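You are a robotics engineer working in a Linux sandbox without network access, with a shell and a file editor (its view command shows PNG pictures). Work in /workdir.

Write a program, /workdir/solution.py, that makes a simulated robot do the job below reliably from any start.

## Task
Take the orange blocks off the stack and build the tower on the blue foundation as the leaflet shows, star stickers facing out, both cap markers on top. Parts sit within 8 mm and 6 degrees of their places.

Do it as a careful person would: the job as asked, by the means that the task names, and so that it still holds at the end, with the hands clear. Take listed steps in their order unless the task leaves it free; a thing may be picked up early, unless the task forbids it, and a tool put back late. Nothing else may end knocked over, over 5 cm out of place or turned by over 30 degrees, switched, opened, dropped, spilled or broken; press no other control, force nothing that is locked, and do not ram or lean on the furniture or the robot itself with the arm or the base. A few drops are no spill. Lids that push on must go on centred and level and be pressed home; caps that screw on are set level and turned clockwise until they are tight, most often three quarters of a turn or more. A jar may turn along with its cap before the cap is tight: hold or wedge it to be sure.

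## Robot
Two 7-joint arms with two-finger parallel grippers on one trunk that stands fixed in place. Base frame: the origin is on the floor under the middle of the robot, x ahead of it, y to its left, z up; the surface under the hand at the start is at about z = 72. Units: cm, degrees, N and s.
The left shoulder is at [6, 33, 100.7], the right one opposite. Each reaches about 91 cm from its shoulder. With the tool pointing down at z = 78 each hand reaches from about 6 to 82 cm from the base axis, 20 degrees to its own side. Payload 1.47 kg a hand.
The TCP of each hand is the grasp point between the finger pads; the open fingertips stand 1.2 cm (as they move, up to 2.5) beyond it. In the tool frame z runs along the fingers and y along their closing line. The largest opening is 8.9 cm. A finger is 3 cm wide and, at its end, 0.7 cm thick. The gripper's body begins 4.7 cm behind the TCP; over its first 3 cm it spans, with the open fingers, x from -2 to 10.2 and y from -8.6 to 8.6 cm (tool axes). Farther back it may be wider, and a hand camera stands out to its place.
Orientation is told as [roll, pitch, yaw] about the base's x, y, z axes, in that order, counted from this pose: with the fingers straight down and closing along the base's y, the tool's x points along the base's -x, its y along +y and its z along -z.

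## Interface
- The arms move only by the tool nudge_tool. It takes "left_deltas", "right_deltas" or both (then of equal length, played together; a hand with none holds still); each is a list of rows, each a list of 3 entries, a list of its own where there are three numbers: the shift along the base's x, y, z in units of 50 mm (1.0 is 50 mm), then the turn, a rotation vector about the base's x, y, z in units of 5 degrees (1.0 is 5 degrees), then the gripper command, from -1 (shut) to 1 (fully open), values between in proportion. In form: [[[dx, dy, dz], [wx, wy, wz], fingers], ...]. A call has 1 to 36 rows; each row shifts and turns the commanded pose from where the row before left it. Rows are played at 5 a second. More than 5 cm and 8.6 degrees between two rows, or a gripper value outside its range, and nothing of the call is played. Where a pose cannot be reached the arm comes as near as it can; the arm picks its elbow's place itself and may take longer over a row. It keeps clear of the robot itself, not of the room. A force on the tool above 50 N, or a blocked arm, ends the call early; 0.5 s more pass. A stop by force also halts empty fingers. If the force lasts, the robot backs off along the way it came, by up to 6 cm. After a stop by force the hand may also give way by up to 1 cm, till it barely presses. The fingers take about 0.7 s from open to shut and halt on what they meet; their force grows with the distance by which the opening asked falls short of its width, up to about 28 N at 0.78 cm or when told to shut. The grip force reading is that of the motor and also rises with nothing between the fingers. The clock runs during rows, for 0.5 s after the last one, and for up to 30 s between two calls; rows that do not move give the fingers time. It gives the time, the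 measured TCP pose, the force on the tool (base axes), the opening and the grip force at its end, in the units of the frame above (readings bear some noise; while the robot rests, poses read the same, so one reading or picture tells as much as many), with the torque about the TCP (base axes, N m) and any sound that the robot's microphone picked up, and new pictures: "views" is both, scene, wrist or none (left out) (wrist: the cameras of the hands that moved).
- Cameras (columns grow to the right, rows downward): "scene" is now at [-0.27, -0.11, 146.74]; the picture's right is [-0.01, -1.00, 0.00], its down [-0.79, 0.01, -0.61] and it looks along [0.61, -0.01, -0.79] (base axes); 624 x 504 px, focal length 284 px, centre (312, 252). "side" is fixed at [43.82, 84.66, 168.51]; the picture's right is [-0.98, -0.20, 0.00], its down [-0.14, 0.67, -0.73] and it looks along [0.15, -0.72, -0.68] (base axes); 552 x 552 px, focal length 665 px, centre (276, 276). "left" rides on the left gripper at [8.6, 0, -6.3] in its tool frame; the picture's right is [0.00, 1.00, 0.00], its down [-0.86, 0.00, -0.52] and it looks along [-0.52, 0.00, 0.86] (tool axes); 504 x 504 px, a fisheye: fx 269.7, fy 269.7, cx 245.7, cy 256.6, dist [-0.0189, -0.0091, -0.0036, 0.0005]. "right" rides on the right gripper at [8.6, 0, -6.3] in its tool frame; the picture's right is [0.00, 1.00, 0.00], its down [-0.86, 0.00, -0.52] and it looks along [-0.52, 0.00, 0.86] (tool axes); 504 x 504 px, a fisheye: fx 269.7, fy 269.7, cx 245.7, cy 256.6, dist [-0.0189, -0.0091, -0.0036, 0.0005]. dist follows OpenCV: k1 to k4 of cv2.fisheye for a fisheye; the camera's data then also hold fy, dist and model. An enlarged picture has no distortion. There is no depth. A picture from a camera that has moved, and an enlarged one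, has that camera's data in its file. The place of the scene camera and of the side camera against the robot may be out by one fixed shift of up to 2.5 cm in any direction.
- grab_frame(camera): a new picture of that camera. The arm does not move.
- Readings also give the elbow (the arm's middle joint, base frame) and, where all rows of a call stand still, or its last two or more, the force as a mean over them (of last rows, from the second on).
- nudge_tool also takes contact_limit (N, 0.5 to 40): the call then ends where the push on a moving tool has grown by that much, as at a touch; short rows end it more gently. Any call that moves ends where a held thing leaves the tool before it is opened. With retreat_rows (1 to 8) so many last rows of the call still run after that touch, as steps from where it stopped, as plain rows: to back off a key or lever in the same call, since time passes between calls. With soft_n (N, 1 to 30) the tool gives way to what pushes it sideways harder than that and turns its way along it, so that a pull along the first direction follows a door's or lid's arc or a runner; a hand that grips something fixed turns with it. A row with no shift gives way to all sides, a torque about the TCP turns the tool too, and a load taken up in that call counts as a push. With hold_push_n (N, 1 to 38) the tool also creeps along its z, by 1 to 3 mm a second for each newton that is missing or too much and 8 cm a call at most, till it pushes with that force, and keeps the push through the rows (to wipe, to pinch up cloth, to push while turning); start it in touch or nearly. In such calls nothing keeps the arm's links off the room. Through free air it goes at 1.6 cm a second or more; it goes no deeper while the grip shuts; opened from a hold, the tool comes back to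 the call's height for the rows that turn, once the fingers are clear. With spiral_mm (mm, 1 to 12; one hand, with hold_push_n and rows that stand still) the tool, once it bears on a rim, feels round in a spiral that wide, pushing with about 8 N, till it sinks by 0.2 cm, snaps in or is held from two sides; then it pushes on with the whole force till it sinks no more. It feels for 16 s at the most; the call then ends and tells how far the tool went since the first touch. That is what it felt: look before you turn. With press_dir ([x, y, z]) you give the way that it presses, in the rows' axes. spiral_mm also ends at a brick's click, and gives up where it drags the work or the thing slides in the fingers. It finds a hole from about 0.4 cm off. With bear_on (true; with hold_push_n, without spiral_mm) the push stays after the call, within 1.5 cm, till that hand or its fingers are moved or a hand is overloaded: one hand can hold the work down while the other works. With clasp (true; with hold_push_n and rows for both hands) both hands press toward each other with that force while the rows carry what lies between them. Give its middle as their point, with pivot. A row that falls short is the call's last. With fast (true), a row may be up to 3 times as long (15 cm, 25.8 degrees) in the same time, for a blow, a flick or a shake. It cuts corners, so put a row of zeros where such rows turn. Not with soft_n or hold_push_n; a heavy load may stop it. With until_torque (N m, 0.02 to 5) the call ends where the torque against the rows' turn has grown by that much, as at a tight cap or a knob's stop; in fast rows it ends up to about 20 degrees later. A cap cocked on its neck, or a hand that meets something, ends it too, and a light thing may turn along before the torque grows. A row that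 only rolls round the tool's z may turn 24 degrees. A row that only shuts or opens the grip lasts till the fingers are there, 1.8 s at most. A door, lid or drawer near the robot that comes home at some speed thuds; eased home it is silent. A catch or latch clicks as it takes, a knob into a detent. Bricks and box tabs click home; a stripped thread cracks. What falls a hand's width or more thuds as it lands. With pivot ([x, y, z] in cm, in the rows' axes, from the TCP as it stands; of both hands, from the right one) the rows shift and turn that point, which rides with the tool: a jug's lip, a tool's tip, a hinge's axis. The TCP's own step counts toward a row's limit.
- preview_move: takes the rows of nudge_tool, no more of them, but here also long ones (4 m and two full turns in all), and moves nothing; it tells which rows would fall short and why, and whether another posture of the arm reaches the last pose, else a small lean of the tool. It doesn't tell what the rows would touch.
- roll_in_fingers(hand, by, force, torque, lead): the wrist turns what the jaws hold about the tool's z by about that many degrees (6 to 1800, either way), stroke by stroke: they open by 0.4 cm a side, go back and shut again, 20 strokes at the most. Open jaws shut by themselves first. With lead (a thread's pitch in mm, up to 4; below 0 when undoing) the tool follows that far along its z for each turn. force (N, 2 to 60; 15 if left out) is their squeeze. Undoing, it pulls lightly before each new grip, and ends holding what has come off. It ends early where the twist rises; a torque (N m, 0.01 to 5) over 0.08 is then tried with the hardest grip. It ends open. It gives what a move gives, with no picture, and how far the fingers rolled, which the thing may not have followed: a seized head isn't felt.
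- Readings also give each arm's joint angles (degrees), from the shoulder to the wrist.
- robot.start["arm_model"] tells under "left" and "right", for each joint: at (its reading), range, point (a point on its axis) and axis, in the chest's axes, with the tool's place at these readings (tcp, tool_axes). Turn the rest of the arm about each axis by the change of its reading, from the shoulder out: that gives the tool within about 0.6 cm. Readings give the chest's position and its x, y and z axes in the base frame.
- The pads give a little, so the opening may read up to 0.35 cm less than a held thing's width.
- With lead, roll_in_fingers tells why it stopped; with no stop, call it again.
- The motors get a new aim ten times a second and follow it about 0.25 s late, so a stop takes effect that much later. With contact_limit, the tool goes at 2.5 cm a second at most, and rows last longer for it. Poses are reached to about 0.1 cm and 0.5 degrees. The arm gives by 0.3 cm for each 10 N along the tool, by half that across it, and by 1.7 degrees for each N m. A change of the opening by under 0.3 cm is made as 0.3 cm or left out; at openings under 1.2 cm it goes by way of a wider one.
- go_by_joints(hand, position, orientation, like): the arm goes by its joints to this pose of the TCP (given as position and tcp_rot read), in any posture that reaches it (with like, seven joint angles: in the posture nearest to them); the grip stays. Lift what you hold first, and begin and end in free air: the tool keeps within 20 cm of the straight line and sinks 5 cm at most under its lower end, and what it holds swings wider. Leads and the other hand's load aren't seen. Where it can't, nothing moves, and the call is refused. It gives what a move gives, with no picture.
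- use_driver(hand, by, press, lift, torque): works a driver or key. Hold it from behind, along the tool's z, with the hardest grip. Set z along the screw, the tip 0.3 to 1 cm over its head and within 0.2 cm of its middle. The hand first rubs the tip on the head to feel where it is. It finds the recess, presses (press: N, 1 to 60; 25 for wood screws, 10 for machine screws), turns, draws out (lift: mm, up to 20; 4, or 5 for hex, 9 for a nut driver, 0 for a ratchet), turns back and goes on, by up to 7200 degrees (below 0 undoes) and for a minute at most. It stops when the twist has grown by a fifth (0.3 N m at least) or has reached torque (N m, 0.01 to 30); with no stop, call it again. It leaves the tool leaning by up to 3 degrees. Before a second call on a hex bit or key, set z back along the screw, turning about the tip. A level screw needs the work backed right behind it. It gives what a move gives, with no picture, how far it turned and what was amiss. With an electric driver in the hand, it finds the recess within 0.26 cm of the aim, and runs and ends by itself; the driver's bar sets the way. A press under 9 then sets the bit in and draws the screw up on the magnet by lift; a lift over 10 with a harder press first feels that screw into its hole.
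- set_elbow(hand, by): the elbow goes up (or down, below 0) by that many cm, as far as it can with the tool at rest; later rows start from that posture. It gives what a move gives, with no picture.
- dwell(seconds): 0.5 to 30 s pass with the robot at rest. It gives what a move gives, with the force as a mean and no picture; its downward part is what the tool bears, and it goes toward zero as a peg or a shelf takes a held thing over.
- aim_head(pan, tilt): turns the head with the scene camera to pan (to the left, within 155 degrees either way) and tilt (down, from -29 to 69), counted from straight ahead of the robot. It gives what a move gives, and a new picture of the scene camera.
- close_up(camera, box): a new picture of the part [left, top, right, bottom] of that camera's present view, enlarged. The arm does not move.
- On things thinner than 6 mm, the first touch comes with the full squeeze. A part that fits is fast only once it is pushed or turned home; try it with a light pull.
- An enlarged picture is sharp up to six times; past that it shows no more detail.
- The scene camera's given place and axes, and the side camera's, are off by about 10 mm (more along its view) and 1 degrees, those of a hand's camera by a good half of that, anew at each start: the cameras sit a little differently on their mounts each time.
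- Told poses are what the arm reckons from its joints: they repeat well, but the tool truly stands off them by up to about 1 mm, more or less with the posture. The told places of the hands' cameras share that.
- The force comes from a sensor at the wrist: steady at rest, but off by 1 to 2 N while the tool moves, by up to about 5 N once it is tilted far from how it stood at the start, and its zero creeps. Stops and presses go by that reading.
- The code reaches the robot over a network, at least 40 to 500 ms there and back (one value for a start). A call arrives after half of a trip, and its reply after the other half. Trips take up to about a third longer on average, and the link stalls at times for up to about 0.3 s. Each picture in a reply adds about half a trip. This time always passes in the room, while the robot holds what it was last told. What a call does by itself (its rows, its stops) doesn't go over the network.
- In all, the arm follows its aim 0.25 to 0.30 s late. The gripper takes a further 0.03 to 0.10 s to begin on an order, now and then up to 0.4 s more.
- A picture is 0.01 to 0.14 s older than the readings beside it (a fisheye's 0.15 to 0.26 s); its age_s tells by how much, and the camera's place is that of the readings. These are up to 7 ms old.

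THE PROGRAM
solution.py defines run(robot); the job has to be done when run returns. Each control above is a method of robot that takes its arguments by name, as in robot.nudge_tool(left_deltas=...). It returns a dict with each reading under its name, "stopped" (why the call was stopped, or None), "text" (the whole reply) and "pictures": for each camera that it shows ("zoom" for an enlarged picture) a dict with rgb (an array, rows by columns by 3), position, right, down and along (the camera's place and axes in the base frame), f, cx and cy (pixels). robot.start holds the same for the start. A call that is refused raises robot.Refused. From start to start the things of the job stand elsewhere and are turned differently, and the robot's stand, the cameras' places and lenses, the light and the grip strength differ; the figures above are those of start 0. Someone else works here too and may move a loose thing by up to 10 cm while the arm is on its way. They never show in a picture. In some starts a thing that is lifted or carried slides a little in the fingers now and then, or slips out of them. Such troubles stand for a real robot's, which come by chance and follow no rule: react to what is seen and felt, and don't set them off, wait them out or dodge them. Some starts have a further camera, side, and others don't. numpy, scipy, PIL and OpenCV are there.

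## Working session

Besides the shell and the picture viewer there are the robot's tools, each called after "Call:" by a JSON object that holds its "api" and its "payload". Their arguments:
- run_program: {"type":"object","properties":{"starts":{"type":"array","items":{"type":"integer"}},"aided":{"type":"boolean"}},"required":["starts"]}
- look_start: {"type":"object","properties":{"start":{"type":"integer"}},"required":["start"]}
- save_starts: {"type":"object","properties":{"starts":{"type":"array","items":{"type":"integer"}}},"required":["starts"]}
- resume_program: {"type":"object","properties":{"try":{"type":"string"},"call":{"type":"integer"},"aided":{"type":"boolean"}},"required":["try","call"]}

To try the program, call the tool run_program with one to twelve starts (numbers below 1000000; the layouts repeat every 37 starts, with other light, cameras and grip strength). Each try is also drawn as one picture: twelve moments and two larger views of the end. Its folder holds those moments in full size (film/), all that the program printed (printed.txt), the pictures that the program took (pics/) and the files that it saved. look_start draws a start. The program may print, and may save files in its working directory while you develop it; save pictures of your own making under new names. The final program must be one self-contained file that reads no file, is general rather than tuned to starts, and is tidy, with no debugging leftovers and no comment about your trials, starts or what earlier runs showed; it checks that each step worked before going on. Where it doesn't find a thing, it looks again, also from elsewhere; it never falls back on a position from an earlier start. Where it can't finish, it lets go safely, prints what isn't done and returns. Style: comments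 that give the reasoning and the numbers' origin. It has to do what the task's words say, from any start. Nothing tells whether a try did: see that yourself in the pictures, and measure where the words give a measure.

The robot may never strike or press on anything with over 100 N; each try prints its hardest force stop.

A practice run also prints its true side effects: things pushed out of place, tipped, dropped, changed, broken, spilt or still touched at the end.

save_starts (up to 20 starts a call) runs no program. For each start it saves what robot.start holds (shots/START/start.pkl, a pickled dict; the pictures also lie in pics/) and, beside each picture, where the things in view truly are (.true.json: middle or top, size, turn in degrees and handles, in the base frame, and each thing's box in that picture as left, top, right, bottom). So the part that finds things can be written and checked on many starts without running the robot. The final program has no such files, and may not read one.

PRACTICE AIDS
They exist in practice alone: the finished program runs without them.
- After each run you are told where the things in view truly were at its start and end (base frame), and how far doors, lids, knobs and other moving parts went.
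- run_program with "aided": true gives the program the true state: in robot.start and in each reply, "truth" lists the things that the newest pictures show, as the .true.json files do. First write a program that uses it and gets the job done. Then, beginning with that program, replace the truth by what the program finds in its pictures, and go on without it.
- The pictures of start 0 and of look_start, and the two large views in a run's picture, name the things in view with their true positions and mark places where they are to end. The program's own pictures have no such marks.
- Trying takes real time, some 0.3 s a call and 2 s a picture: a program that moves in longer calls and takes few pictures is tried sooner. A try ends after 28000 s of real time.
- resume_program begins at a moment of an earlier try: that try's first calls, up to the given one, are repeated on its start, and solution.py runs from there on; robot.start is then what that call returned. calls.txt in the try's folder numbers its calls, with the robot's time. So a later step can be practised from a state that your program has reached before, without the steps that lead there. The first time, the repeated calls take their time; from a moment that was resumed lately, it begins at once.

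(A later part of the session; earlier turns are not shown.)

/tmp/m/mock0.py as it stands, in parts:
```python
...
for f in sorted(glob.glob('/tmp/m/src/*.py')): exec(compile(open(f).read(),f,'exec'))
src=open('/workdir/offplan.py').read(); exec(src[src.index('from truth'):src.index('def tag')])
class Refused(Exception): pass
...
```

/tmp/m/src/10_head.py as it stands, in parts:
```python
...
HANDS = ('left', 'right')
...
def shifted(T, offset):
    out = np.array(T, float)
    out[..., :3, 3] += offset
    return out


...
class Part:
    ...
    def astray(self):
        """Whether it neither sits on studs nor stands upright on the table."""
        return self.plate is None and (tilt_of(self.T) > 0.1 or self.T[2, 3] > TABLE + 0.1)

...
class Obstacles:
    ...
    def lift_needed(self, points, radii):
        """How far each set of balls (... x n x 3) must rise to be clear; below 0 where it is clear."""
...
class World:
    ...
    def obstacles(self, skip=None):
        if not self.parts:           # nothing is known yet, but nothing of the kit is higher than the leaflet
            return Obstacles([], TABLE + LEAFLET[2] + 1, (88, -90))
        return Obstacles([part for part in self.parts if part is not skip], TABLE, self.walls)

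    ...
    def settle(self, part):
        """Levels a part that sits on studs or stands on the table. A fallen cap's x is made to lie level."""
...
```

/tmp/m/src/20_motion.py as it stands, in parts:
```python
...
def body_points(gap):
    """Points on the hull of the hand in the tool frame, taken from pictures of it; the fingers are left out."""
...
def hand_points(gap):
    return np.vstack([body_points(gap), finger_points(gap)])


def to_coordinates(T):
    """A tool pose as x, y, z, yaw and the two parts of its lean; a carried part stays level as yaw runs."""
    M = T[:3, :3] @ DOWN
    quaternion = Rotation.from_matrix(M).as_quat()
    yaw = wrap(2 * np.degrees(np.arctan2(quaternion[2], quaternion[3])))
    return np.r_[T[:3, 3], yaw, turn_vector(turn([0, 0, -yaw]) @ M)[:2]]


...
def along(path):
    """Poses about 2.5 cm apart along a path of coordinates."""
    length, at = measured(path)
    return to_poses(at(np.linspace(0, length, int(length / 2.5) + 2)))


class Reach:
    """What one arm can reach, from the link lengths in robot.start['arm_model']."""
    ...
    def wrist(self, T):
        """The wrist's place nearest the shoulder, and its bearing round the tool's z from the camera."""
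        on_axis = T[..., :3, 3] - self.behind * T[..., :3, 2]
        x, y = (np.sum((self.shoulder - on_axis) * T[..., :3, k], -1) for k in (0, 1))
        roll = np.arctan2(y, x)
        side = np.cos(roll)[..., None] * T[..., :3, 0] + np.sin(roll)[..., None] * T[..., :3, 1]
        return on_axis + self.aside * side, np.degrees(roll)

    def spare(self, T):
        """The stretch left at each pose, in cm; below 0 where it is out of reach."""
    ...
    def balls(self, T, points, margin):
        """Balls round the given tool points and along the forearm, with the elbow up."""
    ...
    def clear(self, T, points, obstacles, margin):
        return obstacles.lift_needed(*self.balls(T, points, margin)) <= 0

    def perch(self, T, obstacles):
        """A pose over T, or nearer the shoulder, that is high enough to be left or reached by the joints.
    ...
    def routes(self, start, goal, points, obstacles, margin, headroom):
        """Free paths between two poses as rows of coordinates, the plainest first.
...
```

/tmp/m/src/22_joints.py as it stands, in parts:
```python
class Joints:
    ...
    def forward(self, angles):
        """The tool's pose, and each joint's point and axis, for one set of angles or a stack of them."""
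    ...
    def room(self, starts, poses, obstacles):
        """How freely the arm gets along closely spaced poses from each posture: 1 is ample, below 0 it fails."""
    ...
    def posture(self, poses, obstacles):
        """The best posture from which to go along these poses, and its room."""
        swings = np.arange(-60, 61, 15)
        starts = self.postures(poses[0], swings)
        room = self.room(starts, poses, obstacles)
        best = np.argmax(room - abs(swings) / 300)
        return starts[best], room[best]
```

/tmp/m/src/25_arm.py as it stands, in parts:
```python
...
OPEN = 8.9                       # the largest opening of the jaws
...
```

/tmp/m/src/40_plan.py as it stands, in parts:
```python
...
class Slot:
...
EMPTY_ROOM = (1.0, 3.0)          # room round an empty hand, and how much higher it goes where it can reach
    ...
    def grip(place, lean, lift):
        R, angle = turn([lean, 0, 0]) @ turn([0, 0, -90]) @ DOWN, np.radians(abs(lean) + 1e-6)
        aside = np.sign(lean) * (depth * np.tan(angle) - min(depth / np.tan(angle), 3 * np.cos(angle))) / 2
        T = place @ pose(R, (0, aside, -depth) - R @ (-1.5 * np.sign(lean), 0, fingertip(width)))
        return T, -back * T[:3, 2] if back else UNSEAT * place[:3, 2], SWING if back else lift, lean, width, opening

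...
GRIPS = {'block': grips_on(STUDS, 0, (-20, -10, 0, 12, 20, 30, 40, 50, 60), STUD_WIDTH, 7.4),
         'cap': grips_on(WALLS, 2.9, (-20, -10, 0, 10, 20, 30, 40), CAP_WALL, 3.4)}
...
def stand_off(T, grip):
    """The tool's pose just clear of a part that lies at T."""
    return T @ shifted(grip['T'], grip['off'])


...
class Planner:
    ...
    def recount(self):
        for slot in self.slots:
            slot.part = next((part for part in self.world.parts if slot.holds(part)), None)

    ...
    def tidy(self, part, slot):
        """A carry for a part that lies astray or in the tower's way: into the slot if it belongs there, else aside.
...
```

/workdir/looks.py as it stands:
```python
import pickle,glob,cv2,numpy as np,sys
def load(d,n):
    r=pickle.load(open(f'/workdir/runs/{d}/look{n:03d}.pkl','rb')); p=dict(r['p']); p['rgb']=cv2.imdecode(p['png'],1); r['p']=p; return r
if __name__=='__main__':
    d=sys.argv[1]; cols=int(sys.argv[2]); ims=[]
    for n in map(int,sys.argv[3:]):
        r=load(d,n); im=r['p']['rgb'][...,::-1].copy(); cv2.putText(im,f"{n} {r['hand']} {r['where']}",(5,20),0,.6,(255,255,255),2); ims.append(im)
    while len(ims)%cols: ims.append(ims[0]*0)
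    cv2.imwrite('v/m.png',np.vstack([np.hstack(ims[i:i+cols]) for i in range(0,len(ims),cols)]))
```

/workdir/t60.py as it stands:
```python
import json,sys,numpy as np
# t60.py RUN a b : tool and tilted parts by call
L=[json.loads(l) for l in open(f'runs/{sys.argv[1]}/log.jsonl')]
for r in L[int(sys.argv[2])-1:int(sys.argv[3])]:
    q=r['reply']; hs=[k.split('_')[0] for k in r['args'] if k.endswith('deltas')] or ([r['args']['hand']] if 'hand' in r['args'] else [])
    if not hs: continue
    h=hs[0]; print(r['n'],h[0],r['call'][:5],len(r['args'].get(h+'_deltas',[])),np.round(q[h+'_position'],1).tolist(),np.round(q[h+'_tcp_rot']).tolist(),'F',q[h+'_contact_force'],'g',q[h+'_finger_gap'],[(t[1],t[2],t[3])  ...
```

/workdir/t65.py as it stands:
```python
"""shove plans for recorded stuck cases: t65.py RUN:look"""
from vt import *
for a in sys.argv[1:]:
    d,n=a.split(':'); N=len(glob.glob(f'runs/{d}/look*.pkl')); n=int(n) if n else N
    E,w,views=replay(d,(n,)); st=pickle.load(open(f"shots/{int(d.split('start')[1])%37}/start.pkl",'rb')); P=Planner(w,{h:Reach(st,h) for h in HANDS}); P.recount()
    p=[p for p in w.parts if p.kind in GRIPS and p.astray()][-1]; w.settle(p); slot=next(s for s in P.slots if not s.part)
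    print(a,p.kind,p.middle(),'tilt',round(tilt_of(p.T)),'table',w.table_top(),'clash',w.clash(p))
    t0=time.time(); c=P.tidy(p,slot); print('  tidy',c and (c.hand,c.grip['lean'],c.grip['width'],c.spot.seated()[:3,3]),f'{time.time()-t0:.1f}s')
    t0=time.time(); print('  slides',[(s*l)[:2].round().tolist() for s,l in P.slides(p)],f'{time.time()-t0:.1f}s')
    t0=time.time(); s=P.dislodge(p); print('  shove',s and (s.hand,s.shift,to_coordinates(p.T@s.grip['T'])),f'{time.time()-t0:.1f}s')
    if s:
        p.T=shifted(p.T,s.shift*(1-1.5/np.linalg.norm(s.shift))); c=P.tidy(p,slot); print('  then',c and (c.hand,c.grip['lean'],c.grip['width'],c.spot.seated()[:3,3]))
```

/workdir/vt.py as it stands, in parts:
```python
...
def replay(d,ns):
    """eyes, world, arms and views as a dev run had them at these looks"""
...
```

```bash
cd /workdir && export OMP_NUM_THREADS=1; grep -vc "stands as" /tmp/m/out.txt; wc -l /tmp/m/out.txt; grep -c SABOT runs/026*/out.txt; for r in 444 446 447 451 452 455; do echo "== $r"; tac runs/026_start$r/out.txt | sed '/SABOT/q' | tac | grep -v "foundation \[" | cut -c1-150 | head -32; done
```

```text
7
7 /tmp/m/out.txt
runs/026_start444/out.txt:3
runs/026_start445/out.txt:3
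runs/026_start446/out.txt:3
runs/026_start447/out.txt:2
runs/026_start448/out.txt:3
runs/026_start449/out.txt:3
runs/026_start450/out.txt:3
runs/026_start451/out.txt:1
runs/026_start452/out.txt:2
runs/026_start453/out.txt:3
runs/026_start455/out.txt:2
== 444
SABOTAGE block at [78.5  9.7 90.8] after 35
Looking again, as sabotage.
   [142] review, missing [] 21.5s
       block [76.6 10.7 84.1] err -0.09 -0.08 -0.04 yaw -3.1 tilt 49/49 on None astray [49. -0.  9.]
next: nothing 1.6s
   [152] review, missing [] 10.3s
       block [76.6 10.7 84.2] err -0.13 -0.07 0.11 yaw -3.5 tilt 49/49 on None astray [49.  0.  8.]
next: nothing 1.6s
Not done: step 4, block 1; step 5, back starred block; step 5, front starred block; step 6, back cap; step 6, front cap.
done t 969 real 2610 looks 152
verdict [0.26, 0.19, 0.14, 0.21, 0.22, 0.09, 9.41, 0.21, 38.03, 30.67, 42.73, 44.51] [False, False]
== 446
SABOTAGE block at [53.8  3.7 90.8] after 42
Looking again, as sabotage.
   [174] review, missing [] 22.0s
       block [70.2 -0.2 77.1] err -0.07 0.20 -0.03 yaw 0.0 tilt 88/88 on None astray [88. -4. -4.]
       block [55.7 -0.6 78.8] err -0.03 0.14 0.07 yaw 14.4 tilt 39/39 on None astray [-29. -27.   0.]
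t=1162 call 458 next: right block [55.7 -0.6 78.8] lean 0 w 5.3 tip 0 -> step 3, block 1 0.2s
   [176] confirm block ok err -0.16 0.09 -0.09 yaw 14.6 tilt 40/39 0.88/60 grp 0.88 1.4s
   [178] confirm foundation ok err -0.14 0.18 -0.05 yaw 0.0 tilt 0/0 0.75/48 grp 0.78 1.3s
   [178] grip ok err -0.03 0.02 0.04 yaw 0.1 tilt 0/0 0.87/53 grp 0.87 gap 5.32 0.4s
      touch 1.98 above goal; stopped in row 16 (right hand): the force on the tool change
   [180] confirm block ok err -0.15 0.09 0.05 yaw 0.2 tilt 0/0 0.90/70 grp 0.79 1.5s
   [190] review, missing [] 11.3s
       block [70.2 -0.2 77. ] err -0.03 0.18 -0.08 yaw 0.1 tilt 88/88 on None astray [88. -4. -4.]
t=1265 call 498 next: right block [45.3 35.7 75. ] lean 30 w 5.3 tip 0 -> step 4, block 2 1.0s
   [192] confirm block ok err 0.01 -0.03 0.05 yaw 0.4 tilt 0/0 0.85/105 grp 0.80 1.1s
   [194] confirm foundation ok err -0.03 0.17 -0.05 yaw 0.1 tilt 0/0 0.71/42 grp 0.77 1.4s
   [194] grip ok err 0.10 0.10 0.07 yaw 0.1 tilt 0/0 0.98/60 grp 0.98 gap 5.28 0.5s
      touch 2.01 above goal; stopped in row 16 (right hand): the force on the tool change
   [196] confirm block ok err 0.13 0.03 0.05 yaw 0.0 tilt 0/0 0.96/64 grp 0.82 1.0s
next: nothing 1.2s
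   [206] review, missing [] 11.8s
       block [70.2 -0.2 77.1] err -0.02 0.18 -0.01 yaw 0.0 tilt 88/88 on None astray [88. -3. -4.]
next: nothing 1.1s
Not done: step 4, block 1; step 5, back starred block; step 5, front starred block; step 6, back cap; step 6, front cap.
done t 1376 real 3417 looks 206
verdict [0.08, 0.08, 0.14, 0.16, 0.12, 0.15, 10.36, 0.13, 36.53, 45.43, 51.96, 46.89] [False, False]
== 447
SABOTAGE block at [62.  14.  90.9] after 42
Looking again, as sabotage.
   [68] review, missing [] 18.3s
       block [85.3 10.6 77.1] err 0.09 0.13 0.08 yaw -10.8 tilt 90/90 on None astray [ -32. -109.  108.]
       block [58.2 15.2 80.2] err 0.11 0.08 0.20 yaw 26.0 tilt 52/53 on None astray [ 47.  23. -21.]
t=388 call 183 next: right block [58.2 15.2 80.2] lean 0 w 5.3 tip 0.0 -> ('rest', array([ 53.1, -29.5,  72. ]), 0) 7.2s
   [70] confirm block ok err 0.18 -0.12 0.02 yaw 26.1 tilt 53/53 0.79/81 grp 0.79 0.7s
   [72] grip ok err 0.12 -0.05 0.12 yaw -0.2 tilt 1/0 0.70/112 grp 0.70 gap 5.24 1.4s
      touch 2.19 above goal; stopped in row 24 (right hand): the force on the tool change
   [74] confirm block ok err 0.09 -0.05 0.05 yaw -0.1 tilt 0/0 0.86/132 grp 0.86 0.8s
   [84] review, missing [] 17.8s
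       block [85.3 10.5 77.2] err 0.10 0.10 0.10 yaw -10.7 tilt 90/90 on None astray [ -32. -109.  108.]
t=484 call 222 next: right block [ 53.1 -29.4  72. ] lean 20 w 5.3 tip 0 -> step 3, block 2 2.2s
   [86] confirm block ok err 0.03 -0.08 0.05 yaw -0.4 tilt 0/0 0.89/126 grp 0.89 0.7s
   [88] confirm foundation ok err 0.01 0.02 -0.05 yaw -0.4 tilt 0/0 0.46/101 grp 0.67 0.7s
   [88] grip ok err 0.08 -0.01 0.16 yaw -0.4 tilt 0/0 0.68/87 grp 0.68 gap 5.29 0.3s
      touch 2.16 above goal; stopped in row 13 (right hand): the force on the tool change
   [90] confirm block ok err 0.13 0.08 0.05 yaw -0.4 tilt 0/0 0.91/99 grp 0.75 1.2s
t=532 call 238 next: left block [71.  35.6 75. ] lean 0 w 5.3 tip 0 -> step 3, block 1 1.7s
   [92] confirm block ok err 0.12 -0.26 0.05 yaw -0.1 tilt 0/0 0.89/42 grp 0.86 1.3s
   [94] confirm foundation ok err -0.01 -0.01 -0.05 yaw -0.3 tilt 0/0 0.57/90 grp 0.70 0.9s
   [94] grip ok err 0.01 -0.15 0.08 yaw -0.2 tilt 0/0 0.84/48 grp 0.84 gap 5.29 0.4s
      touch 2.14 above goal; stopped in row 16 (left hand): the force on the tool changed
   [96] confirm block ok err 0.09 -0.06 0.05 yaw -0.3 tilt 0/0 0.87/61 grp 0.75 0.9s
   [106] review, missing [] 12.5s
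       block [85.3 10.5 77.1] err 0.09 0.07 0.05 yaw -10.8 tilt 91/90 on None astray [ -32. -109.  108.]
t=608 call 280 next: left block [69.7 46.1 75. ] lean 0 w 5.3 tip 0.0 -> ('rest', array([52.6,  0.5, 95.4]), 0) 3.4s
   [108] confirm block ok err 0.15 -0.10 0.05 yaw -0.2 tilt 0/0 0.91/130 grp 0.86 1.7s
   [110] confirm foundation ok err 0.01 0.02 -0.05 yaw -0.2 tilt 0/0 0.57/90 grp 0.71 0.9s
   [110] grip ok err -0.03 -0.14 0.15 yaw -0.2 tilt 0/0 0.85/68 grp 0.85 gap 5.29 0.4s
      touch 2.05 above goal; stopped in row 13 (left hand): the force on the tool changed
   [112] confirm block ok err 0.04 -0.08 0.05 yaw -0.2 tilt 0/0 0.84/87 grp 0.73 1.5s
== 451
SABOTAGE block at [42.  19.4 90.7] after 48
Looking again, as sabotage.
   [56] review, missing [] 19.5s
       block [48.2 18.5 88.9] err -0.12 0.02 0.10 yaw -87.6 tilt 88/89 on None astray [-54.  72. -29.]
t=337 call 147 next: left block [48.2 18.5 88.9] lean 85 w 5.3 tip 0.0 -> ('rest', array([65.7,  9.9, 72. ]), 0) 7.6s
Looking again, as the left hand has no free path.
   [66] review, missing [] 15.0s
       block [48.2 18.5 88.9] err -0.10 0.00 0.05 yaw -87.6 tilt 89/89 on None astray [-54.  72. -29.]
t=407 call 171 next: left block [48.2 18.5 88.9] lean 85 w 5.3 tip 0.0 -> ('rest', array([65.7,  9.9, 72. ]), 0) 7.0s
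Looking again, as the left hand has no free path.
   [76] review, missing [] 17.3s
       block [48.2 18.5 88.9] err -0.12 0.02 0.12 yaw -87.5 tilt 88/89 on None astray [-54.  72. -29.]
t=476 call 195 next: left block [48.2 18.5 88.9] lean -85 w 5.3 tip 0.0 -> ('rest', array([65.7,  9.9, 72. ]), 0) 7.5s
Looking again, as the left hand has no free path.
   [86] review, missing [] 17.7s
       block [48.2 18.5 88.9] err -0.09 0.02 0.05 yaw -87.6 tilt 89/89 on None astray [-54.  72. -29.]
t=544 call 219 next: left block [48.2 18.5 88.9] lean 85 w 5.3 tip 0.0 -> ('rest', array([65.7,  9.9, 72. ]), 0) 6.9s
Looking again, as the left hand has no free path.
   [96] review, missing [] 19.7s
       block [48.2 18.5 88.9] err -0.11 0.02 0.11 yaw -87.5 tilt 88/89 on None astray [-54.  72. -29.]
t=614 call 243 next: left block [48.2 18.5 88.9] lean -85 w 5.3 tip 0.0 -> ('rest', array([65.7,  9.9, 72. ]), 0) 7.1s
Looking again, as the left hand has no free path.
   [106] review, missing [] 19.3s
       block [48.2 18.5 88.9] err -0.07 0.00 0.06 yaw -87.6 tilt 89/89 on None astray [-54.  72. -29.]
t=683 call 267 next: left block [48.2 18.5 88.9] lean 85 w 5.3 tip 0.0 -> ('rest', array([65.7,  9.9, 72. ]), 0) 7.5s
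Looking again, as the left hand has no free path.
   [116] review, missing [] 21.8s
       block [48.2 18.5 88.9] err -0.12 0.00 0.12 yaw -87.5 tilt 88/89 on None astray [-54.  72. -29.]
t=757 call 291 next: left block [48.2 18.5 88.9] lean -85 w 5.3 tip 0.0 -> ('rest', array([65.7,  9.9, 72. ]), 0) 7.8s
Looking again, as the left hand has no free path.
   [126] review, missing [] 20.6s
       block [48.2 18.5 88.9] err -0.08 0.01 0.05 yaw -87.6 tilt 89/89 on None astray [-54.  72. -29.]
== 452
SABOTAGE block at [72.8 -4.3 90.8] after 39
Looking again, as sabotage.
   [130] review, missing [] 20.0s
       block [71.6 -6.1 85.3] err -0.11 -0.04 0.03 yaw 4.9 tilt 48/47 on None astray [47. 10.  8.]
next: nothing 9.4s
   [140] review, missing [] 13.3s
       block [71.5 -6.1 85.4] err -0.18 -0.04 0.02 yaw 4.9 tilt 48/47 on None astray [47. 10.  8.]
next: nothing 9.7s
Not done: step 4, block 1; step 4, block 2; step 5, back starred block; step 5, front starred block; step 6, back cap; step 6, front cap.
done t 836 real 2360 looks 140
verdict [0.07, 0.16, 0.27, 0.33, 0.26, 0.2, 8.09, 10.26, 36.04, 28.17, 45.71, 47.87] [False, False]
== 455
SABOTAGE block at [65.6 17.4 90.8] after 37
Looking again, as sabotage.
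   [164] review, missing [] 19.1s
       block [62.5 15.7 79.7] err -0.04 0.12 -0.06 yaw 12.1 tilt 99/100 on None astray [98. 18. 19.]
t=906 call 430 next: SHOVE left block [64.5 11.1 78.8] [-23.5 -10.    0. ] [  76.   17.   84. -157.   20.   -0.] 0.9s
   [166] confirm block ok err -0.03 0.20 -0.06 yaw 12.1 tilt 100/100 0.68/75 grp 0.68 1.3s
   [176] review, missing [] 18.9s
       block [61.  15.5 77. ] err -0.14 0.13 -0.05 yaw 0.2 tilt 89/89 on None astray [ -20.  115. -117.]
next: nothing 1.6s
   [186] review, missing [] 12.3s
       block [61.  15.5 77.1] err -0.09 0.14 -0.01 yaw 0.2 tilt 89/89 on None astray [ -20.  115. -117.]
next: nothing 1.1s
Not done: step 4, block 1; step 5, back starred block; step 5, front starred block; step 6, back cap; step 6, front cap.
done t 1062 real 2928 looks 186
verdict [0.25, 0.15, 0.27, 0.25, 0.19, 0.14, 10.32, 0.2, 44.58, 35.9, 49.03, 49.04] [False, False]
```

```bash
cd /workdir && export OMP_NUM_THREADS=1 && cat t63.py; python3 t63.py 026_start444 026_start446 026_start447 026_start451 026_start452 026_start455
```

```text
"""end pictures side by side"""
import sys,cv2,numpy as np
from vt import *
ims=[]
for d in sys.argv[1:]:
    d,n=d.split(':'); N=int(n) if n else len(glob.glob(f'runs/{d}/look*.pkl'))
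    E,w,views=replay(d,range(N-9,N+1)); p=[p for p in w.parts if p.kind in GRIPS and p.astray()][-1]
    def sc(v):
        dep,_=v.render([p]); dep2,_=v.render(w.parts); return (np.isfinite(dep)&(dep<=dep2+.01)&(v.classes!=BLIND)).sum()
    for v in sorted(views,key=sc)[::-1][:2]:
        c=np.int32(v.project(p.middle()[None])[0]); c=np.clip(c,125,504-125); im=np.uint8(v.rgb)[c[1]-125:c[1]+125,c[0]-125:c[0]+125]
        im=cv2.resize(im,(380,380),interpolation=cv2.INTER_CUBIC); cv2.putText(im,d[-3:],(5,20),0,.7,(255,255,255),2); ims.append(im)
save(ims,4)Traceback (most recent call last):
  File "/workdir/t63.py", line 6, in <module>
    d,n=d.split(':'); N=int(n) if n else len(glob.glob(f'runs/{d}/look*.pkl'))
    ^^^
ValueError: not enough values to unpack (expected 2, got 1)
```

```bash
cd /workdir && export OMP_NUM_THREADS=1 && cat /tmp/m/out.txt | tail -8; python3 t63.py 026_start444: 026_start446: 026_start447: 026_start451: 026_start452: 026_start455:
```

```text
Traceback (most recent call last):
  File "/tmp/m/mock0.py", line 3, in <module>
    for f in sorted(glob.glob('/tmp/m/src/*.py')): exec(compile(open(f).read(),f,'exec'))
                                                   ~~~~^^^^^^^^^^^^^^^^^^^^^^^^^^^^^^^^^^
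  File "/tmp/m/src/10_head.py", line 13, in <module>
    import cv2
ModuleNotFoundError: No module named 'cv2'
```

View /workdir/v/m.png

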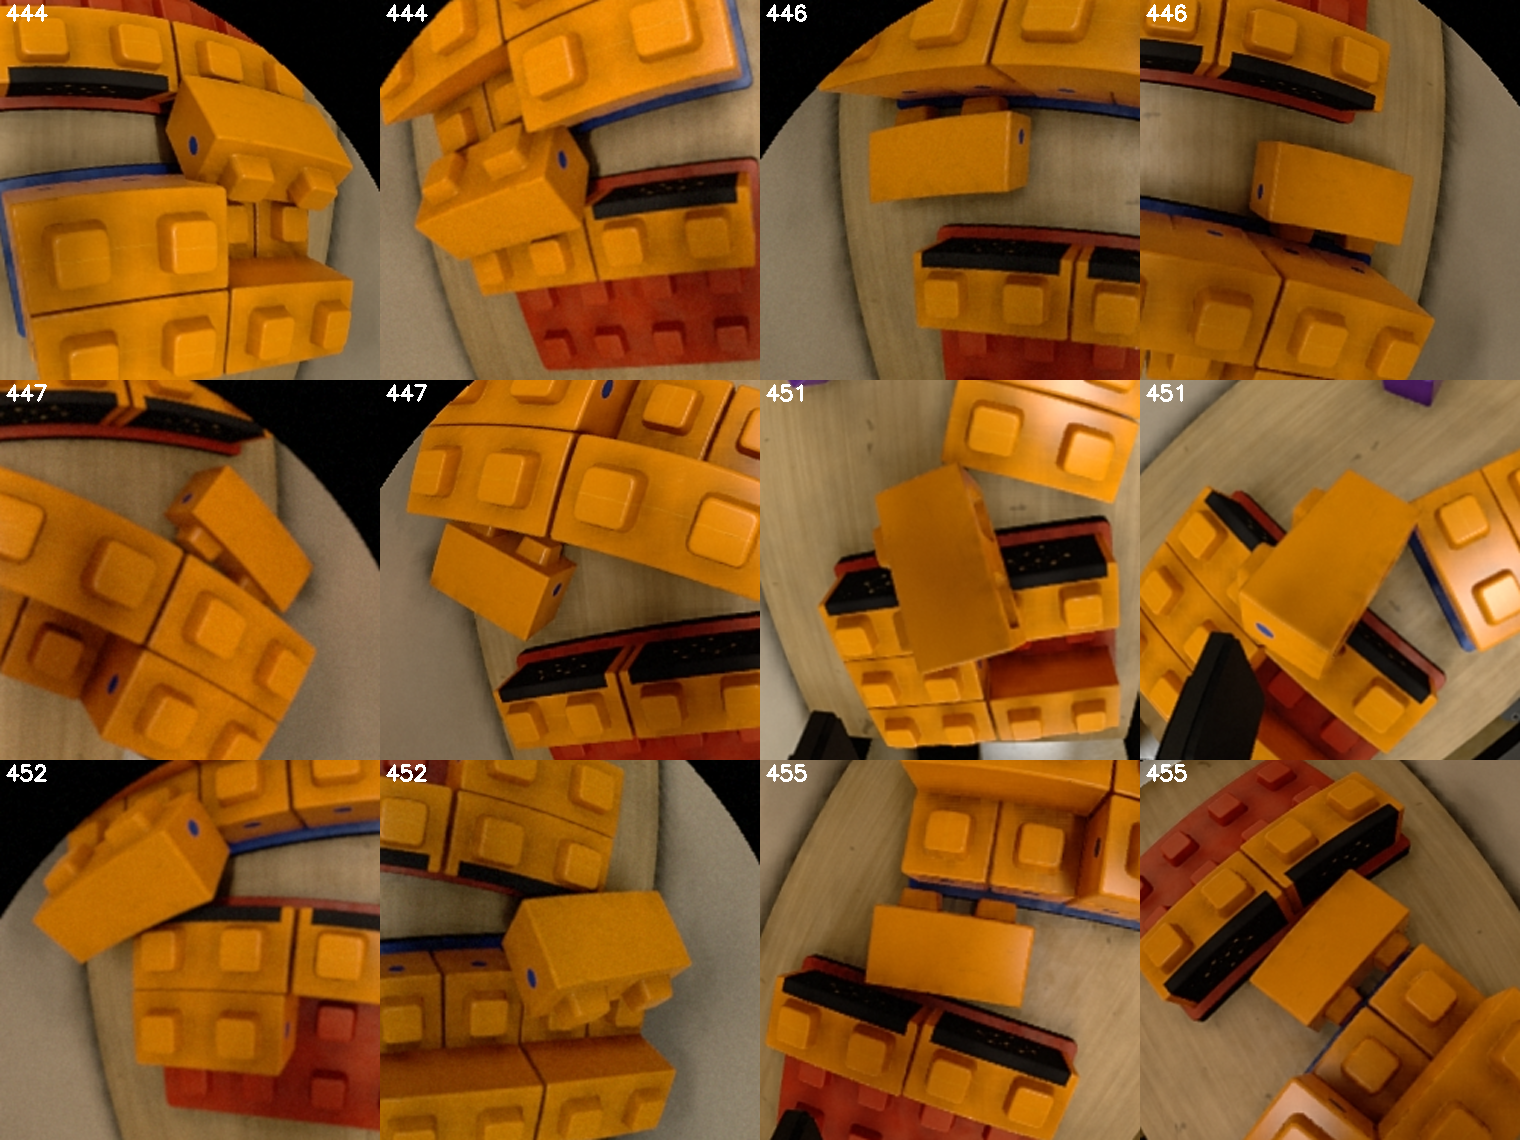

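```bash
cd /workdir && export OMP_NUM_THREADS=1 && (nohup python3 /tmp/m/mock0.py > /tmp/m/out.txt 2>&1 &) ; sed -i 's#^src=open#sys.path.insert(0,"/workdir"); src=open#' /tmp/m/mock0.py; sleep 3; cat /tmp/m/out.txt; L="026_start444: 026_start446: 026_start447: 026_start452: 026_start455:"; python3 t39.py $L | sed 's/np.float64//g' | cut -c1-220;  python3 t65.py $L | sed 's/np.float64//g'| cut -c1-220; python3 t64.py 026_start444: 026_start452: | grep -v "^    "
```

```text
026_start444: block [76.93  6.86 87.44] top faces [ 0.06 -0.75  0.66] x [0.99 0.14 0.06] table spots 18 17
   left [34  8  6  6  4  0  0] []
   right [34  7  7  5  0  0  0] []
  -> None 1s
026_start446: block [69.78 -5.27 77.17] top faces [-0.09 -1.    0.04] x [ 1.   -0.09  0.  ] table spots 12 11
   left [26  6  6  6  0  0  0] []
   right [26 20 20 18  0  0  0] []
  -> None 1s
026_start447: block [82.57  6.22 77.06] top faces [-0.54 -0.84 -0.01] x [-0.84  0.54  0.  ] table spots 48 42
   left [26  0  0  0  0  0  0] []
   right [26 12 12 12  0  0  0] []
  -> None 2s
026_start452: block [72.63 -9.75 88.79] top faces [ 0.2  -0.71  0.67] x [ 0.98  0.19 -0.1 ] table spots 10 6
   left [34  2  2  0  0  0  0] []
   right [34 12  8  6  0  0  0] []
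  -> None 1s
026_start455: block [62.73 10.7  77.12] top faces [ 0.35 -0.94  0.02] x [-0.94 -0.35 -0.01] table spots 8 8
   left [26 12 12 10  0  0  0] []
   right [26 10 10 10  0  0  0] []
  -> None 1s
026_start444: block [76.93  6.86 87.44] tilt 49 table (array([ 45.51, -55.02]), array([90.08, 41.13])) clash 0.2087602029915212
  tidy None 0.8s
  slides [[-9.0, -1.0], [-30.0, -4.0], [-27.0, -4.0]] 0.2s
  shove None 0.8s
026_start446: block [69.78 -5.27 77.17] tilt 88 table (array([ 33.31, -62.33]), array([76.6 , 40.46])) clash 0.11115285746252823
  tidy None 0.7s
  slides [] 0.2s
  shove None 0.2s
026_start447: block [82.57  6.22 77.06] tilt 91 table (array([ 37.05, -49.47]), array([82. , 50.6])) clash 0.06021436284643755
  tidy None 1.5s
  slides [] 0.1s
  shove None 0.1s
026_start452: block [72.63 -9.75 88.79] tilt 48 table (array([ 34.87, -60.12]), array([85.38, 28.11])) clash 0.0
  tidy None 0.5s
  slides [[-6.0, -1.0], [-9.0, -2.0], [-12.0, -2.0], [-15.0, -3.0], [-18.0, -3.0], [-21.0, -4.0], [-24.0, -5.0], [-27.0, -5.0], [-29.0, -6.0], [-32.0, -6.0]] 0.3s
  shove None 1.8s
026_start455: block [62.73 10.7  77.12] tilt 89 table (array([ 34.74, -50.38]), array([79.87, 51.55])) clash 0.12443015082702402
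  tidy None 0.7s
  slides [[-25.0, -9.0]] 0.2s
  shove None 0.8s
026_start444: block [76.93  6.86 87.44] tilt 48.87898335685906 walls (np.float64(108.21257733108253), np.float64(-83.22508253418275))
 FALLEN 40 0
Counter()
 FALLEN 0 0
Counter()
026_start452: block [72.63 -9.75 88.79] tilt 47.55624390660447 walls (np.float64(94.28907062022473), np.float64(-86.87078050649859))
 FALLEN 40 0
Counter()
 FALLEN 0 0
Counter()
```

```bash
cd /workdir && export OMP_NUM_THREADS=1 && cat /tmp/m/out.txt; for r in 446 453 455 450 452; do echo "== $r"; grep -B7 -A4 "Looking again, as [^s]" runs/026_start$r/out.txt | grep -v "foundation \[" | cut -c1-150 | head -64; done
```

```text
0 ['The tower stands as the leaflet shows.'] t 576 calls 219 looks 132
== 446
       block [36.7  6.4 77.1] err -0.07 0.06 0.10 yaw -0.0 tilt 90/90 on None astray [90. -8. -8.]
t=438 call 183 next: left block [36.7  6.4 77.1] lean 45 w 5.3 tip 0.0 -> ('rest', array([65.3, -2.4, 72. ]), 0) 1.0s
   [70] confirm block ok err -0.10 0.16 0.02 yaw -0.6 tilt 89/90 0.70/61 grp 0.70 1.2s
   [72] grip ok err -0.06 0.18 0.02 yaw 0.6 tilt 31/32 0.78/77 grp 0.78 gap 5.36 1.9s
      touch 10.87 above goal; stopped in row 8 (left hand): the force on the tool changed 
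   [74] confirm block ok err 0.04 1.91 1.35 yaw -13.5 tilt 0/90 BIG 0.64/125 grp 0.64 1.3s
Looking again, as the block does not stand as it should.
   [84] review, missing [] 15.8s
       block [67.7  3.9 77. ] err -0.09 0.21 0.05 yaw -10.6 tilt 90/90 on None astray [90. -5. -4.]
t=538 call 222 next: right block [67.7  3.9 77. ] lean -85 w 5.3 tip 0.0 -> ('rest', array([65.3, -2.3, 72. ]), 0) 0.9s
   [86] confirm block ok err 0.02 0.16 0.04 yaw -10.4 tilt 90/90 0.94/113 grp 0.94 1.0s
   [88] grip ok err 0.03 0.16 0.03 yaw 1.2 tilt 51/53 0.97/71 grp 0.97 gap 5.28 1.8s
      touch 9.95 above goal; stopped in row 12 (right hand): the force on the tool change
   [90] confirm block ok err -0.27 -1.38 1.35 yaw 21.2 tilt 0/90 BIG 0.35/97 grp 0.35 1.2s
Looking again, as the block does not stand as it should.
   [100] review, missing [] 22.8s
       block [72.3  1.  77. ] err -0.03 0.15 -0.00 yaw -0.3 tilt 90/90 on None astray [ 89. -14. -13.]
t=633 call 261 next: SHOVE right block [70.7 -3.9 77. ] [-15.7   4.9   0. ] [  82.   -8.   81. -107.   20.   20.] 1.9s
--
       block [56.9  5.5 76.9] err 0.01 0.14 -0.01 yaw 0.8 tilt 89/90 on None astray [ 89. -13. -11.]
t=728 call 293 next: left block [56.9  5.5 76.9] lean -85 w 5.3 tip 0.0 -> ('rest', array([65.3, -2.3, 72. ]), 0) 1.2s
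   [114] confirm block ok err -0.05 0.00 0.03 yaw 0.6 tilt 89/90 0.93/77 grp 0.93 0.9s
   [116] grip ok err 0.04 -1.02 -0.35 yaw 0.7 tilt 37/63 BIG 0.41/67 grp 0.41 gap 5.32 2.0s
      touch 9.81 above goal; stopped in row 13 (left hand): the force on the tool changed
   [118] confirm block ok err -0.24 -1.91 1.05 yaw 1.1 tilt 0/88 BIG 0.67/103 grp 0.67 1.2s
Looking again, as the block does not stand as it should.
   [128] review, missing [] 19.3s
       block [69.5 -0.1 76.9] err -0.03 0.16 -0.06 yaw 0.5 tilt 87/88 on None astray [87. -4. -4.]
t=829 call 332 next: left block [64.3 22.6 75. ] lean 0 w 5.3 tip 0 -> step 3, block 1 2.4s
== 453
   [10] review, missing [] 8.6s
t=44 call 22 next: left block [42.5 38.5 85.2] lean 0 w 5.3 tip 0 -> step 2, block 4 2.1s
   [12] confirm block ok err -0.01 0.12 0.05 yaw 0.2 tilt 0/0 0.84/50 grp 0.82 1.2s
   [14] confirm foundation FAILED err -0.09 -0.02 -0.05 yaw -0.3 tilt 0/0 0.68/85 grp 0.68 0.8s
Looking again, as the foundation does not show where it should.
   [16] grip ok err 0.02 0.06 0.03 yaw -0.3 tilt 0/0 0.49/69 grp 0.49 gap 5.28 0.3s
   [18] confirm stack ok err -0.06 -0.16 -0.05 yaw 0.0 tilt 0/0 0.85/85 grp 0.81 0.7s
   [18] grip ok err -0.00 0.07 0.09 yaw 0.2 tilt 0/0 0.82/52 grp 0.82 gap 5.28 0.4s
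      touch 2.11 above goal; stopped in row 17 (left hand): the force on the tool changed
--
   [78] confirm block ok err -0.04 -0.12 -0.01 yaw -0.7 tilt 65/65 0.90/63 grp 0.90 1.0s
   [80] grip ok err -0.05 0.00 -0.00 yaw -0.1 tilt 34/34 0.92/101 grp 0.92 gap 5.28 1.5s
   [82] grip ok err -0.05 -0.01 -0.03 yaw -0.4 tilt 8/8 0.81/91 grp 0.81 gap 5.28 1.2s
   [84] grip ok err -0.03 0.05 -0.06 yaw -0.3 tilt 8/8 0.83/91 grp 0.83 gap 5.28 1.3s
   [86] grip ok err -0.04 -0.00 -0.04 yaw -0.4 tilt 8/8 0.85/91 grp 0.85 gap 5.28 1.2s
   [88] grip ok err -0.06 0.02 -0.05 yaw -0.4 tilt 7/8 0.87/92 grp 0.87 gap 5.28 1.1s
   [90] grip ok err -0.07 -0.03 -0.10 yaw -0.4 tilt 8/8 0.92/93 grp 0.92 gap 5.28 1.2s
Looking again, as the block does not sit down.
   [92] grip ok err -0.00 0.00 -0.08 yaw -0.0 tilt 8/8 0.98/93 grp 0.98 gap 5.28 1.3s
      touch 13.7 above goal; stopped in row 15 (right hand): the force on the tool change
   [102] review, missing [] 20.9s
--
       block [57.  23.4 80.7] err -0.08 0.11 -0.08 yaw 54.1 tilt 75/74 on None astray [ 28. -96. 128.]
t=839 call 378 next: left block [57.  23.4 80.7] lean 85 w 5.3 tip 0.0 -> ('rest', array([68.1, 12. , 72. ]), 0) 0.5s
   [150] confirm block ok err -0.04 0.07 -0.02 yaw 54.3 tilt 75/74 0.83/61 grp 0.83 1.5s
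   [152] grip ok err 0.05 0.28 -0.83 yaw 0.8 tilt 45/73 BIG 0.70/76 grp 0.70 gap 5.36 1.7s
      touch 2.82 above goal; stopped in row 29 (left hand): the force on the tool changed
   [154] confirm block ok err 0.51 -0.05 0.05 yaw -14.9 tilt 0/0 BIG 0.37/90 grp 0.37 1.2s
Looking again, as the block does not stand as it should.
   [164] review, missing [] 18.5s
t=946 call 417 next: left block [68.  16.8 72. ] lean 0 w 5.3 tip 0 -> step 4, block 2 0.7s
   [166] confirm block ok err -0.05 0.05 0.05 yaw 0.1 tilt 0/0 0.78/117 grp 0.78 1.1s
== 455
SABOTAGE block at [60.3 14.5 90.8] after 35
Looking again, as sabotage.
   [62] review, missing [] 18.1s
       block [63.   7.  74.7] err -0.14 0.26 2.56 yaw -0.2 tilt 5/176 BIG on None astray [   2.   -7. -157.]
t=325 call 167 next: right block [63.   7.  74.7] lean 0 w 5.3 tip 0 -> step 3, block 2 0.2s
   [64] confirm block ok err -0.08 0.23 2.57 yaw -0.0 tilt 4/176 BIG 0.82/124 grp 0.82 1.0s
Looking again, as the grip on a block failed.
   [74] review, missing [] 18.5s
       block [62.6  7.9 84.9] err -0.02 0.18 0.10 yaw -0.1 tilt 175/176 on None astray [-35. 175.  -7.]
t=390 call 199 next: right block [62.6  7.9 84.9] lean 40 w 4.300000000000001 tip 0.0 -> ('rest', array([34.7, 10.7, 77. ]), 90) 0.6s
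   [76] confirm block ok err 0.07 -0.05 0.15 yaw -0.3 tilt 175/176 0.89/120 grp 0.89 1.5s
      touch 3.73 above goal; stopped in row 17 (right hand): the force on the tool change
   [86] review, missing [] 16.7s
       block [34.5 11.7 77.1] err -0.16 0.12 0.08 yaw -0.3 tilt 90/90 on None astray [  -0.  127. -127.]
t=478 call 234 next: left block [34.5 11.7 77.1] lean 72 w 5.3 tip 0.0 -> ('rest', array([34.7,  5.6, 72. ]), 0) 0.2s
   [88] confirm block FAILED err 1.15 -0.27 0.11 yaw 43.8 tilt 90/90 BIG 0.18/50 grp 0.18 1.0s
Looking again, as the block does not show where it should.
   [98] review, missing [] 19.3s
       block [41.4 11.5 77.1] err -0.07 0.09 0.08 yaw 0.8 tilt 90/90 on None astray [90.  1.  1.]
t=536 call 262 next: right block [41.4 11.5 77.1] lean -85 w 5.3 tip 0.0 -> ('rest', array([38.7,  5.6, 72. ]), 0) 0.3s
   [100] confirm block ok err 0.01 0.04 0.05 yaw 0.9 tilt 90/90 0.89/128 grp 0.89 0.9s
   [102] grip ok err 0.04 -1.66 -1.05 yaw 0.5 tilt 27/68 BIG 0.41/74 grp 0.41 gap 5.31 1.7s
      touch 7.73 above goal; stopped in row 18 (right hand): the force on the tool change
   [104] confirm block FAILED err -0.68 0.69 1.35 yaw 23.0 tilt 0/90 BIG 0.25/116 grp 0.25 1.2s
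Looking again, as the block does not show where it should.
   [114] review, missing [] 19.0s
       block [41.3 11.  77.1] err -0.11 0.04 0.10 yaw 5.3 tilt 90/90 on None astray [ -19. -118.  118.]
t=623 call 301 next: right block [41.3 11.  77.1] lean 72 w 5.3 tip 0.0 -> ('rest', array([38.7,  5.6, 72. ]), 0) 0.2s
== 450
   [104] confirm block ok err -0.19 0.01 -0.16 yaw 15.2 tilt 102/103 0.57/64 grp 0.57 1.4s
   [114] review, missing [] 19.1s
       block [42.4 15.9 77.1] err -0.05 0.09 0.01 yaw 0.4 tilt 91/90 on None astray [91. -3. -3.]
t=703 call 302 next: right block [42.4 15.9 77.1] lean 60 w 5.3 tip 0.0 -> ('rest', array([37.2, 10.5, 72. ]), 0) 0.4s
   [116] confirm block ok err 0.08 0.07 0.01 yaw 0.3 tilt 91/90 0.69/124 grp 0.69 1.1s
      touch 4.38 above goal; stopped in row 12 (right hand): the force on the tool change
Looking again, as the grip on a block failed.
   [126] review, missing [] 20.8s
       block [42.4 15.9 77.1] err 0.01 0.09 0.05 yaw 0.3 tilt 90/90 on None astray [90. -3. -2.]
t=777 call 333 next: left block [42.4 15.9 77.1] lean 60 w 5.3 tip 0.0 -> ('rest', array([37.2, 10.5, 72. ]), 0) 0.3s
   [128] confirm block ok err -0.01 0.08 0.02 yaw 0.3 tilt 91/90 0.53/60 grp 0.53 1.1s
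      touch 3.91 above goal; stopped in row 14 (left hand): the force on the tool changed
Looking again, as the grip on a block failed.
   [138] review, missing [] 17.8s
       block [42.4 15.9 77.1] err -0.01 0.06 0.01 yaw 0.3 tilt 90/90 on None astray [90. -3. -3.]
t=856 call 364 next: right block [42.4 15.9 77.1] lean 72 w 5.3 tip 0.0 -> ('rest', array([37.2, 10.5, 72. ]), 0) 0.3s
== 452
   [60] grip ok err -0.03 -0.04 0.10 yaw -0.1 tilt 0/0 0.95/112 grp 0.95 gap 5.28 1.2s
      touch 2.14 above goal; stopped in row 24 (right hand): the force on the tool change
   [62] confirm block ok err -0.10 -0.02 0.05 yaw -0.2 tilt 0/0 0.96/139 grp 0.96 0.9s
   [72] review, missing [] 17.1s
t=402 call 187 next: right block [ 34.9 -15.9  72. ] lean 0 w 5.3 tip 0 -> step 3, block 1 6.4s
   [74] confirm block ok err -0.07 0.02 0.05 yaw -0.5 tilt 0/0 0.92/147 grp 0.92 0.7s
Looking again, as the grip on a block failed.
   [84] review, missing [] 17.2s
t=478 call 219 next: right block [ 29. -20.  72.] lean 0 w 5.3 tip 0 -> step 3, block 1 6.4s
   [86] confirm block ok err -0.10 -0.00 0.05 yaw -0.1 tilt 0/0 0.89/155 grp 0.89 0.8s
--
   [94] grip ok err 0.06 -0.01 0.07 yaw 0.1 tilt 0/0 0.91/73 grp 0.91 gap 5.28 0.4s
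      touch 2.1 above goal; stopped in row 16 (right hand): the force on the tool change
   [96] confirm block ok err -0.03 0.03 0.05 yaw 0.1 tilt 0/0 0.85/84 grp 0.77 1.3s
   [106] review, missing [] 9.9s
t=603 call 276 next: right block [66.  10.4 75. ] lean 40 w 5.3 tip 0 -> step 4, block 1 1.6s
   [108] confirm block ok err -0.12 -0.14 0.05 yaw 0.3 tilt 0/0 0.89/66 grp 0.78 1.1s
Looking again, as a block slipped out of the right hand.
   [118] review, missing [] 20.1s
t=668 call 307 next: right block [67.3 20.7 75. ] lean 40 w 5.3 tip 0 -> step 4, block 1 0.8s
   [120] confirm block ok err -0.05 -0.09 0.05 yaw -0.8 tilt 0/0 0.93/109 grp 0.73 1.1s
```

```bash
cd /workdir && export OMP_NUM_THREADS=1 && cat > /tmp/d6.py <<'E'
import sys; sys.path.insert(0,'/workdir')
from vt import *
d,n='026_start451',57
E,w,views=replay(d,(n,)); st=pickle.load(open(f"shots/{int(d.split('start')[1])%37}/start.pkl",'rb')); P=Planner(w,{h:Reach(st,h) for h in HANDS}); P.recount()
p=[p for p in w.parts if p.kind in GRIPS and p.astray()][-1]; w.settle(p)
c=P.tidy(p,next(s for s in P.slots if not s.part)); R=P.reach[c.hand]; T=stand_off(p.T,c.grip); print(c.hand,c.grip['lean'],to_coordinates(T),R.spare(T),R.wrist(T))
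poses = shifted([T] * 4, np.outer((4.5, 3.0, 1.5,0), -T[:3, 2])); o=w.obstacles()
print(R.spare(poses),R.clear(poses,body_points(OPEN),o,1.0),o.lift_needed(*R.balls(poses,hand_points(7.4),1.0)))
for Q in poses:
    per=R.perch(Q,o); print(to_coordinates(per),R.wrist(per)[1],R.spare(per),len(list(R.routes(per,Q,hand_points(7.4),o,*EMPTY_ROOM))))
per=R.perch(p.T@c.grip['T'],o); print(to_coordinates(per),R.joints.forward(c.posture)[0][:3,3],c.posture)
for Q in poses: print([round(float(R.joints.room(c.posture[None],along(x),o)[0]),2) for x in itertools.islice(R.routes(per,Q,hand_points(7.4),o,*EMPTY_ROOM),12)])
E
python3 /tmp/d6.py; python3 t60.py 026_start451 147 152 | cut -c1-200;  python3 t60.py 026_start450 302 311 | cut -c1-250; python3 looks.py 026_start450 2 115 116 127 128
```

```text
left 85.0 [  59.84   22.71   97.92 -159.67  -34.54   -2.61] 3.7848074900967674 (array([ 58.45,  10.27, 120.51]), np.float64(-152.43846570727084))
[0.69 1.74 2.77 3.78] [ True  True  True False] [2.25 3.55 4.84 6.11]
[  55.5    21.63  108.12 -159.67  -34.54   -2.61] -156.44614118263397 2.7905000593523894 0
[  56.57   22.02  108.12 -159.67  -34.54   -2.61] -157.02434975350522 2.11053698807126 32
[  56.28   22.73  108.12 -159.67  -34.54   -2.61] -157.73611394797524 2.6085146854982213 32
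[  55.99   23.44  108.12 -159.67  -34.54   -2.61] -158.45684415440442 3.102705890392251 32
[  57.45   25.47  108.12 -159.67  -34.54   -2.61] [ 57.45  25.47 108.12] [ 20.8   31.16   0.    58.21 -25.98 114.47  35.27]
[]
[1.0, 1.0, 1.0, 1.0, 1.0, 1.0, 1.0, 1.0, 1.0, 1.0, 1.0, 1.0]
[1.0, 1.0, 1.0, 1.0, 1.0, 1.0, 1.0, 1.0, 1.0, 1.0, 1.0, 1.0]
[1.0, 1.0, 1.0, 1.0, 1.0, 1.0, 1.0, 1.0, 1.0, 1.0, 1.0, 1.0]
148 r go_by 0 [34.0, -44.0, 126.0] [0.0, 45.0, -120.0] F [0.1, -1.5, -0.1] g 8.88 [([54.3, 20.5, 89.0], -73.0, 89)] 
149 l go_by 0 [57.4, 25.5, 108.2] [-35.0, -2.0, -159.0] F [-0.4, -0.3, 0.5] g 8.88 [([54.3, 20.5, 89.0], -73.0, 89)] 
150 l nudge 2 [57.4, 25.5, 108.1] [-35.0, -2.0, -159.0] F [-0.3, -0.1, 0.3] g 8.88 [([54.3, 20.5, 89.0], -73.0, 89)] 
151 l go_by 0 [30.0, 52.0, 124.0] [0.0, 35.0, 150.0] F [-0.3, 0.6, -0.2] g 8.88 [([54.3, 20.5, 89.0], -73.0, 89)] 
303 r go_by 0 [36.4, 3.4, 107.5] [-0.0, -30.0, 87.0] F [0.2, 0.0, 0.7] g 8.87 [([42.0, 9.5, 77.0], 86.0, 90)] 
304 r nudge 13 [36.0, -1.5, 86.1] [-0.0, -30.0, 87.0] F [0.3, 0.1, 0.9] g 7.36 [([42.0, 9.5, 77.0], 86.0, 90)] 
307 r nudge 22 [36.3, 0.8, 82.3] [-1.0, -31.0, 87.0] F [-0.2, 0.1, 0.3] g 7.36 [([42.0, 9.5, 77.0], 86.0, 90)] stopped in row 12 (right hand): the forc
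308 r nudge 2 [36.4, 0.7, 82.4] [-0.0, -31.0, 86.0] F [-0.1, 0.0, 0.4] g 7.36 [([42.0, 9.5, 77.0], 86.0, 90)] 
309 r nudge 1 [36.4, 0.7, 82.3] [-0.0, -31.0, 87.0] F [-0.4, -0.4, 1.4] g 7.36 [([42.0, 9.5, 77.0], 86.0, 90)] 
310 r nudge 10 [36.3, 0.7, 107.5] [-0.0, -32.0, 86.0] F [0.1, -0.1, 0.4] g 7.36 [([42.0, 9.5, 77.0], 86.0, 90)] 
311 r go_by 0 [34.0, -44.0, 126.0] [0.0, 45.0, -120.0] F [-0.5, 0.1, 0.9] g 7.36 [([42.0, 9.5, 77.0], 86.0, 90)] 
```

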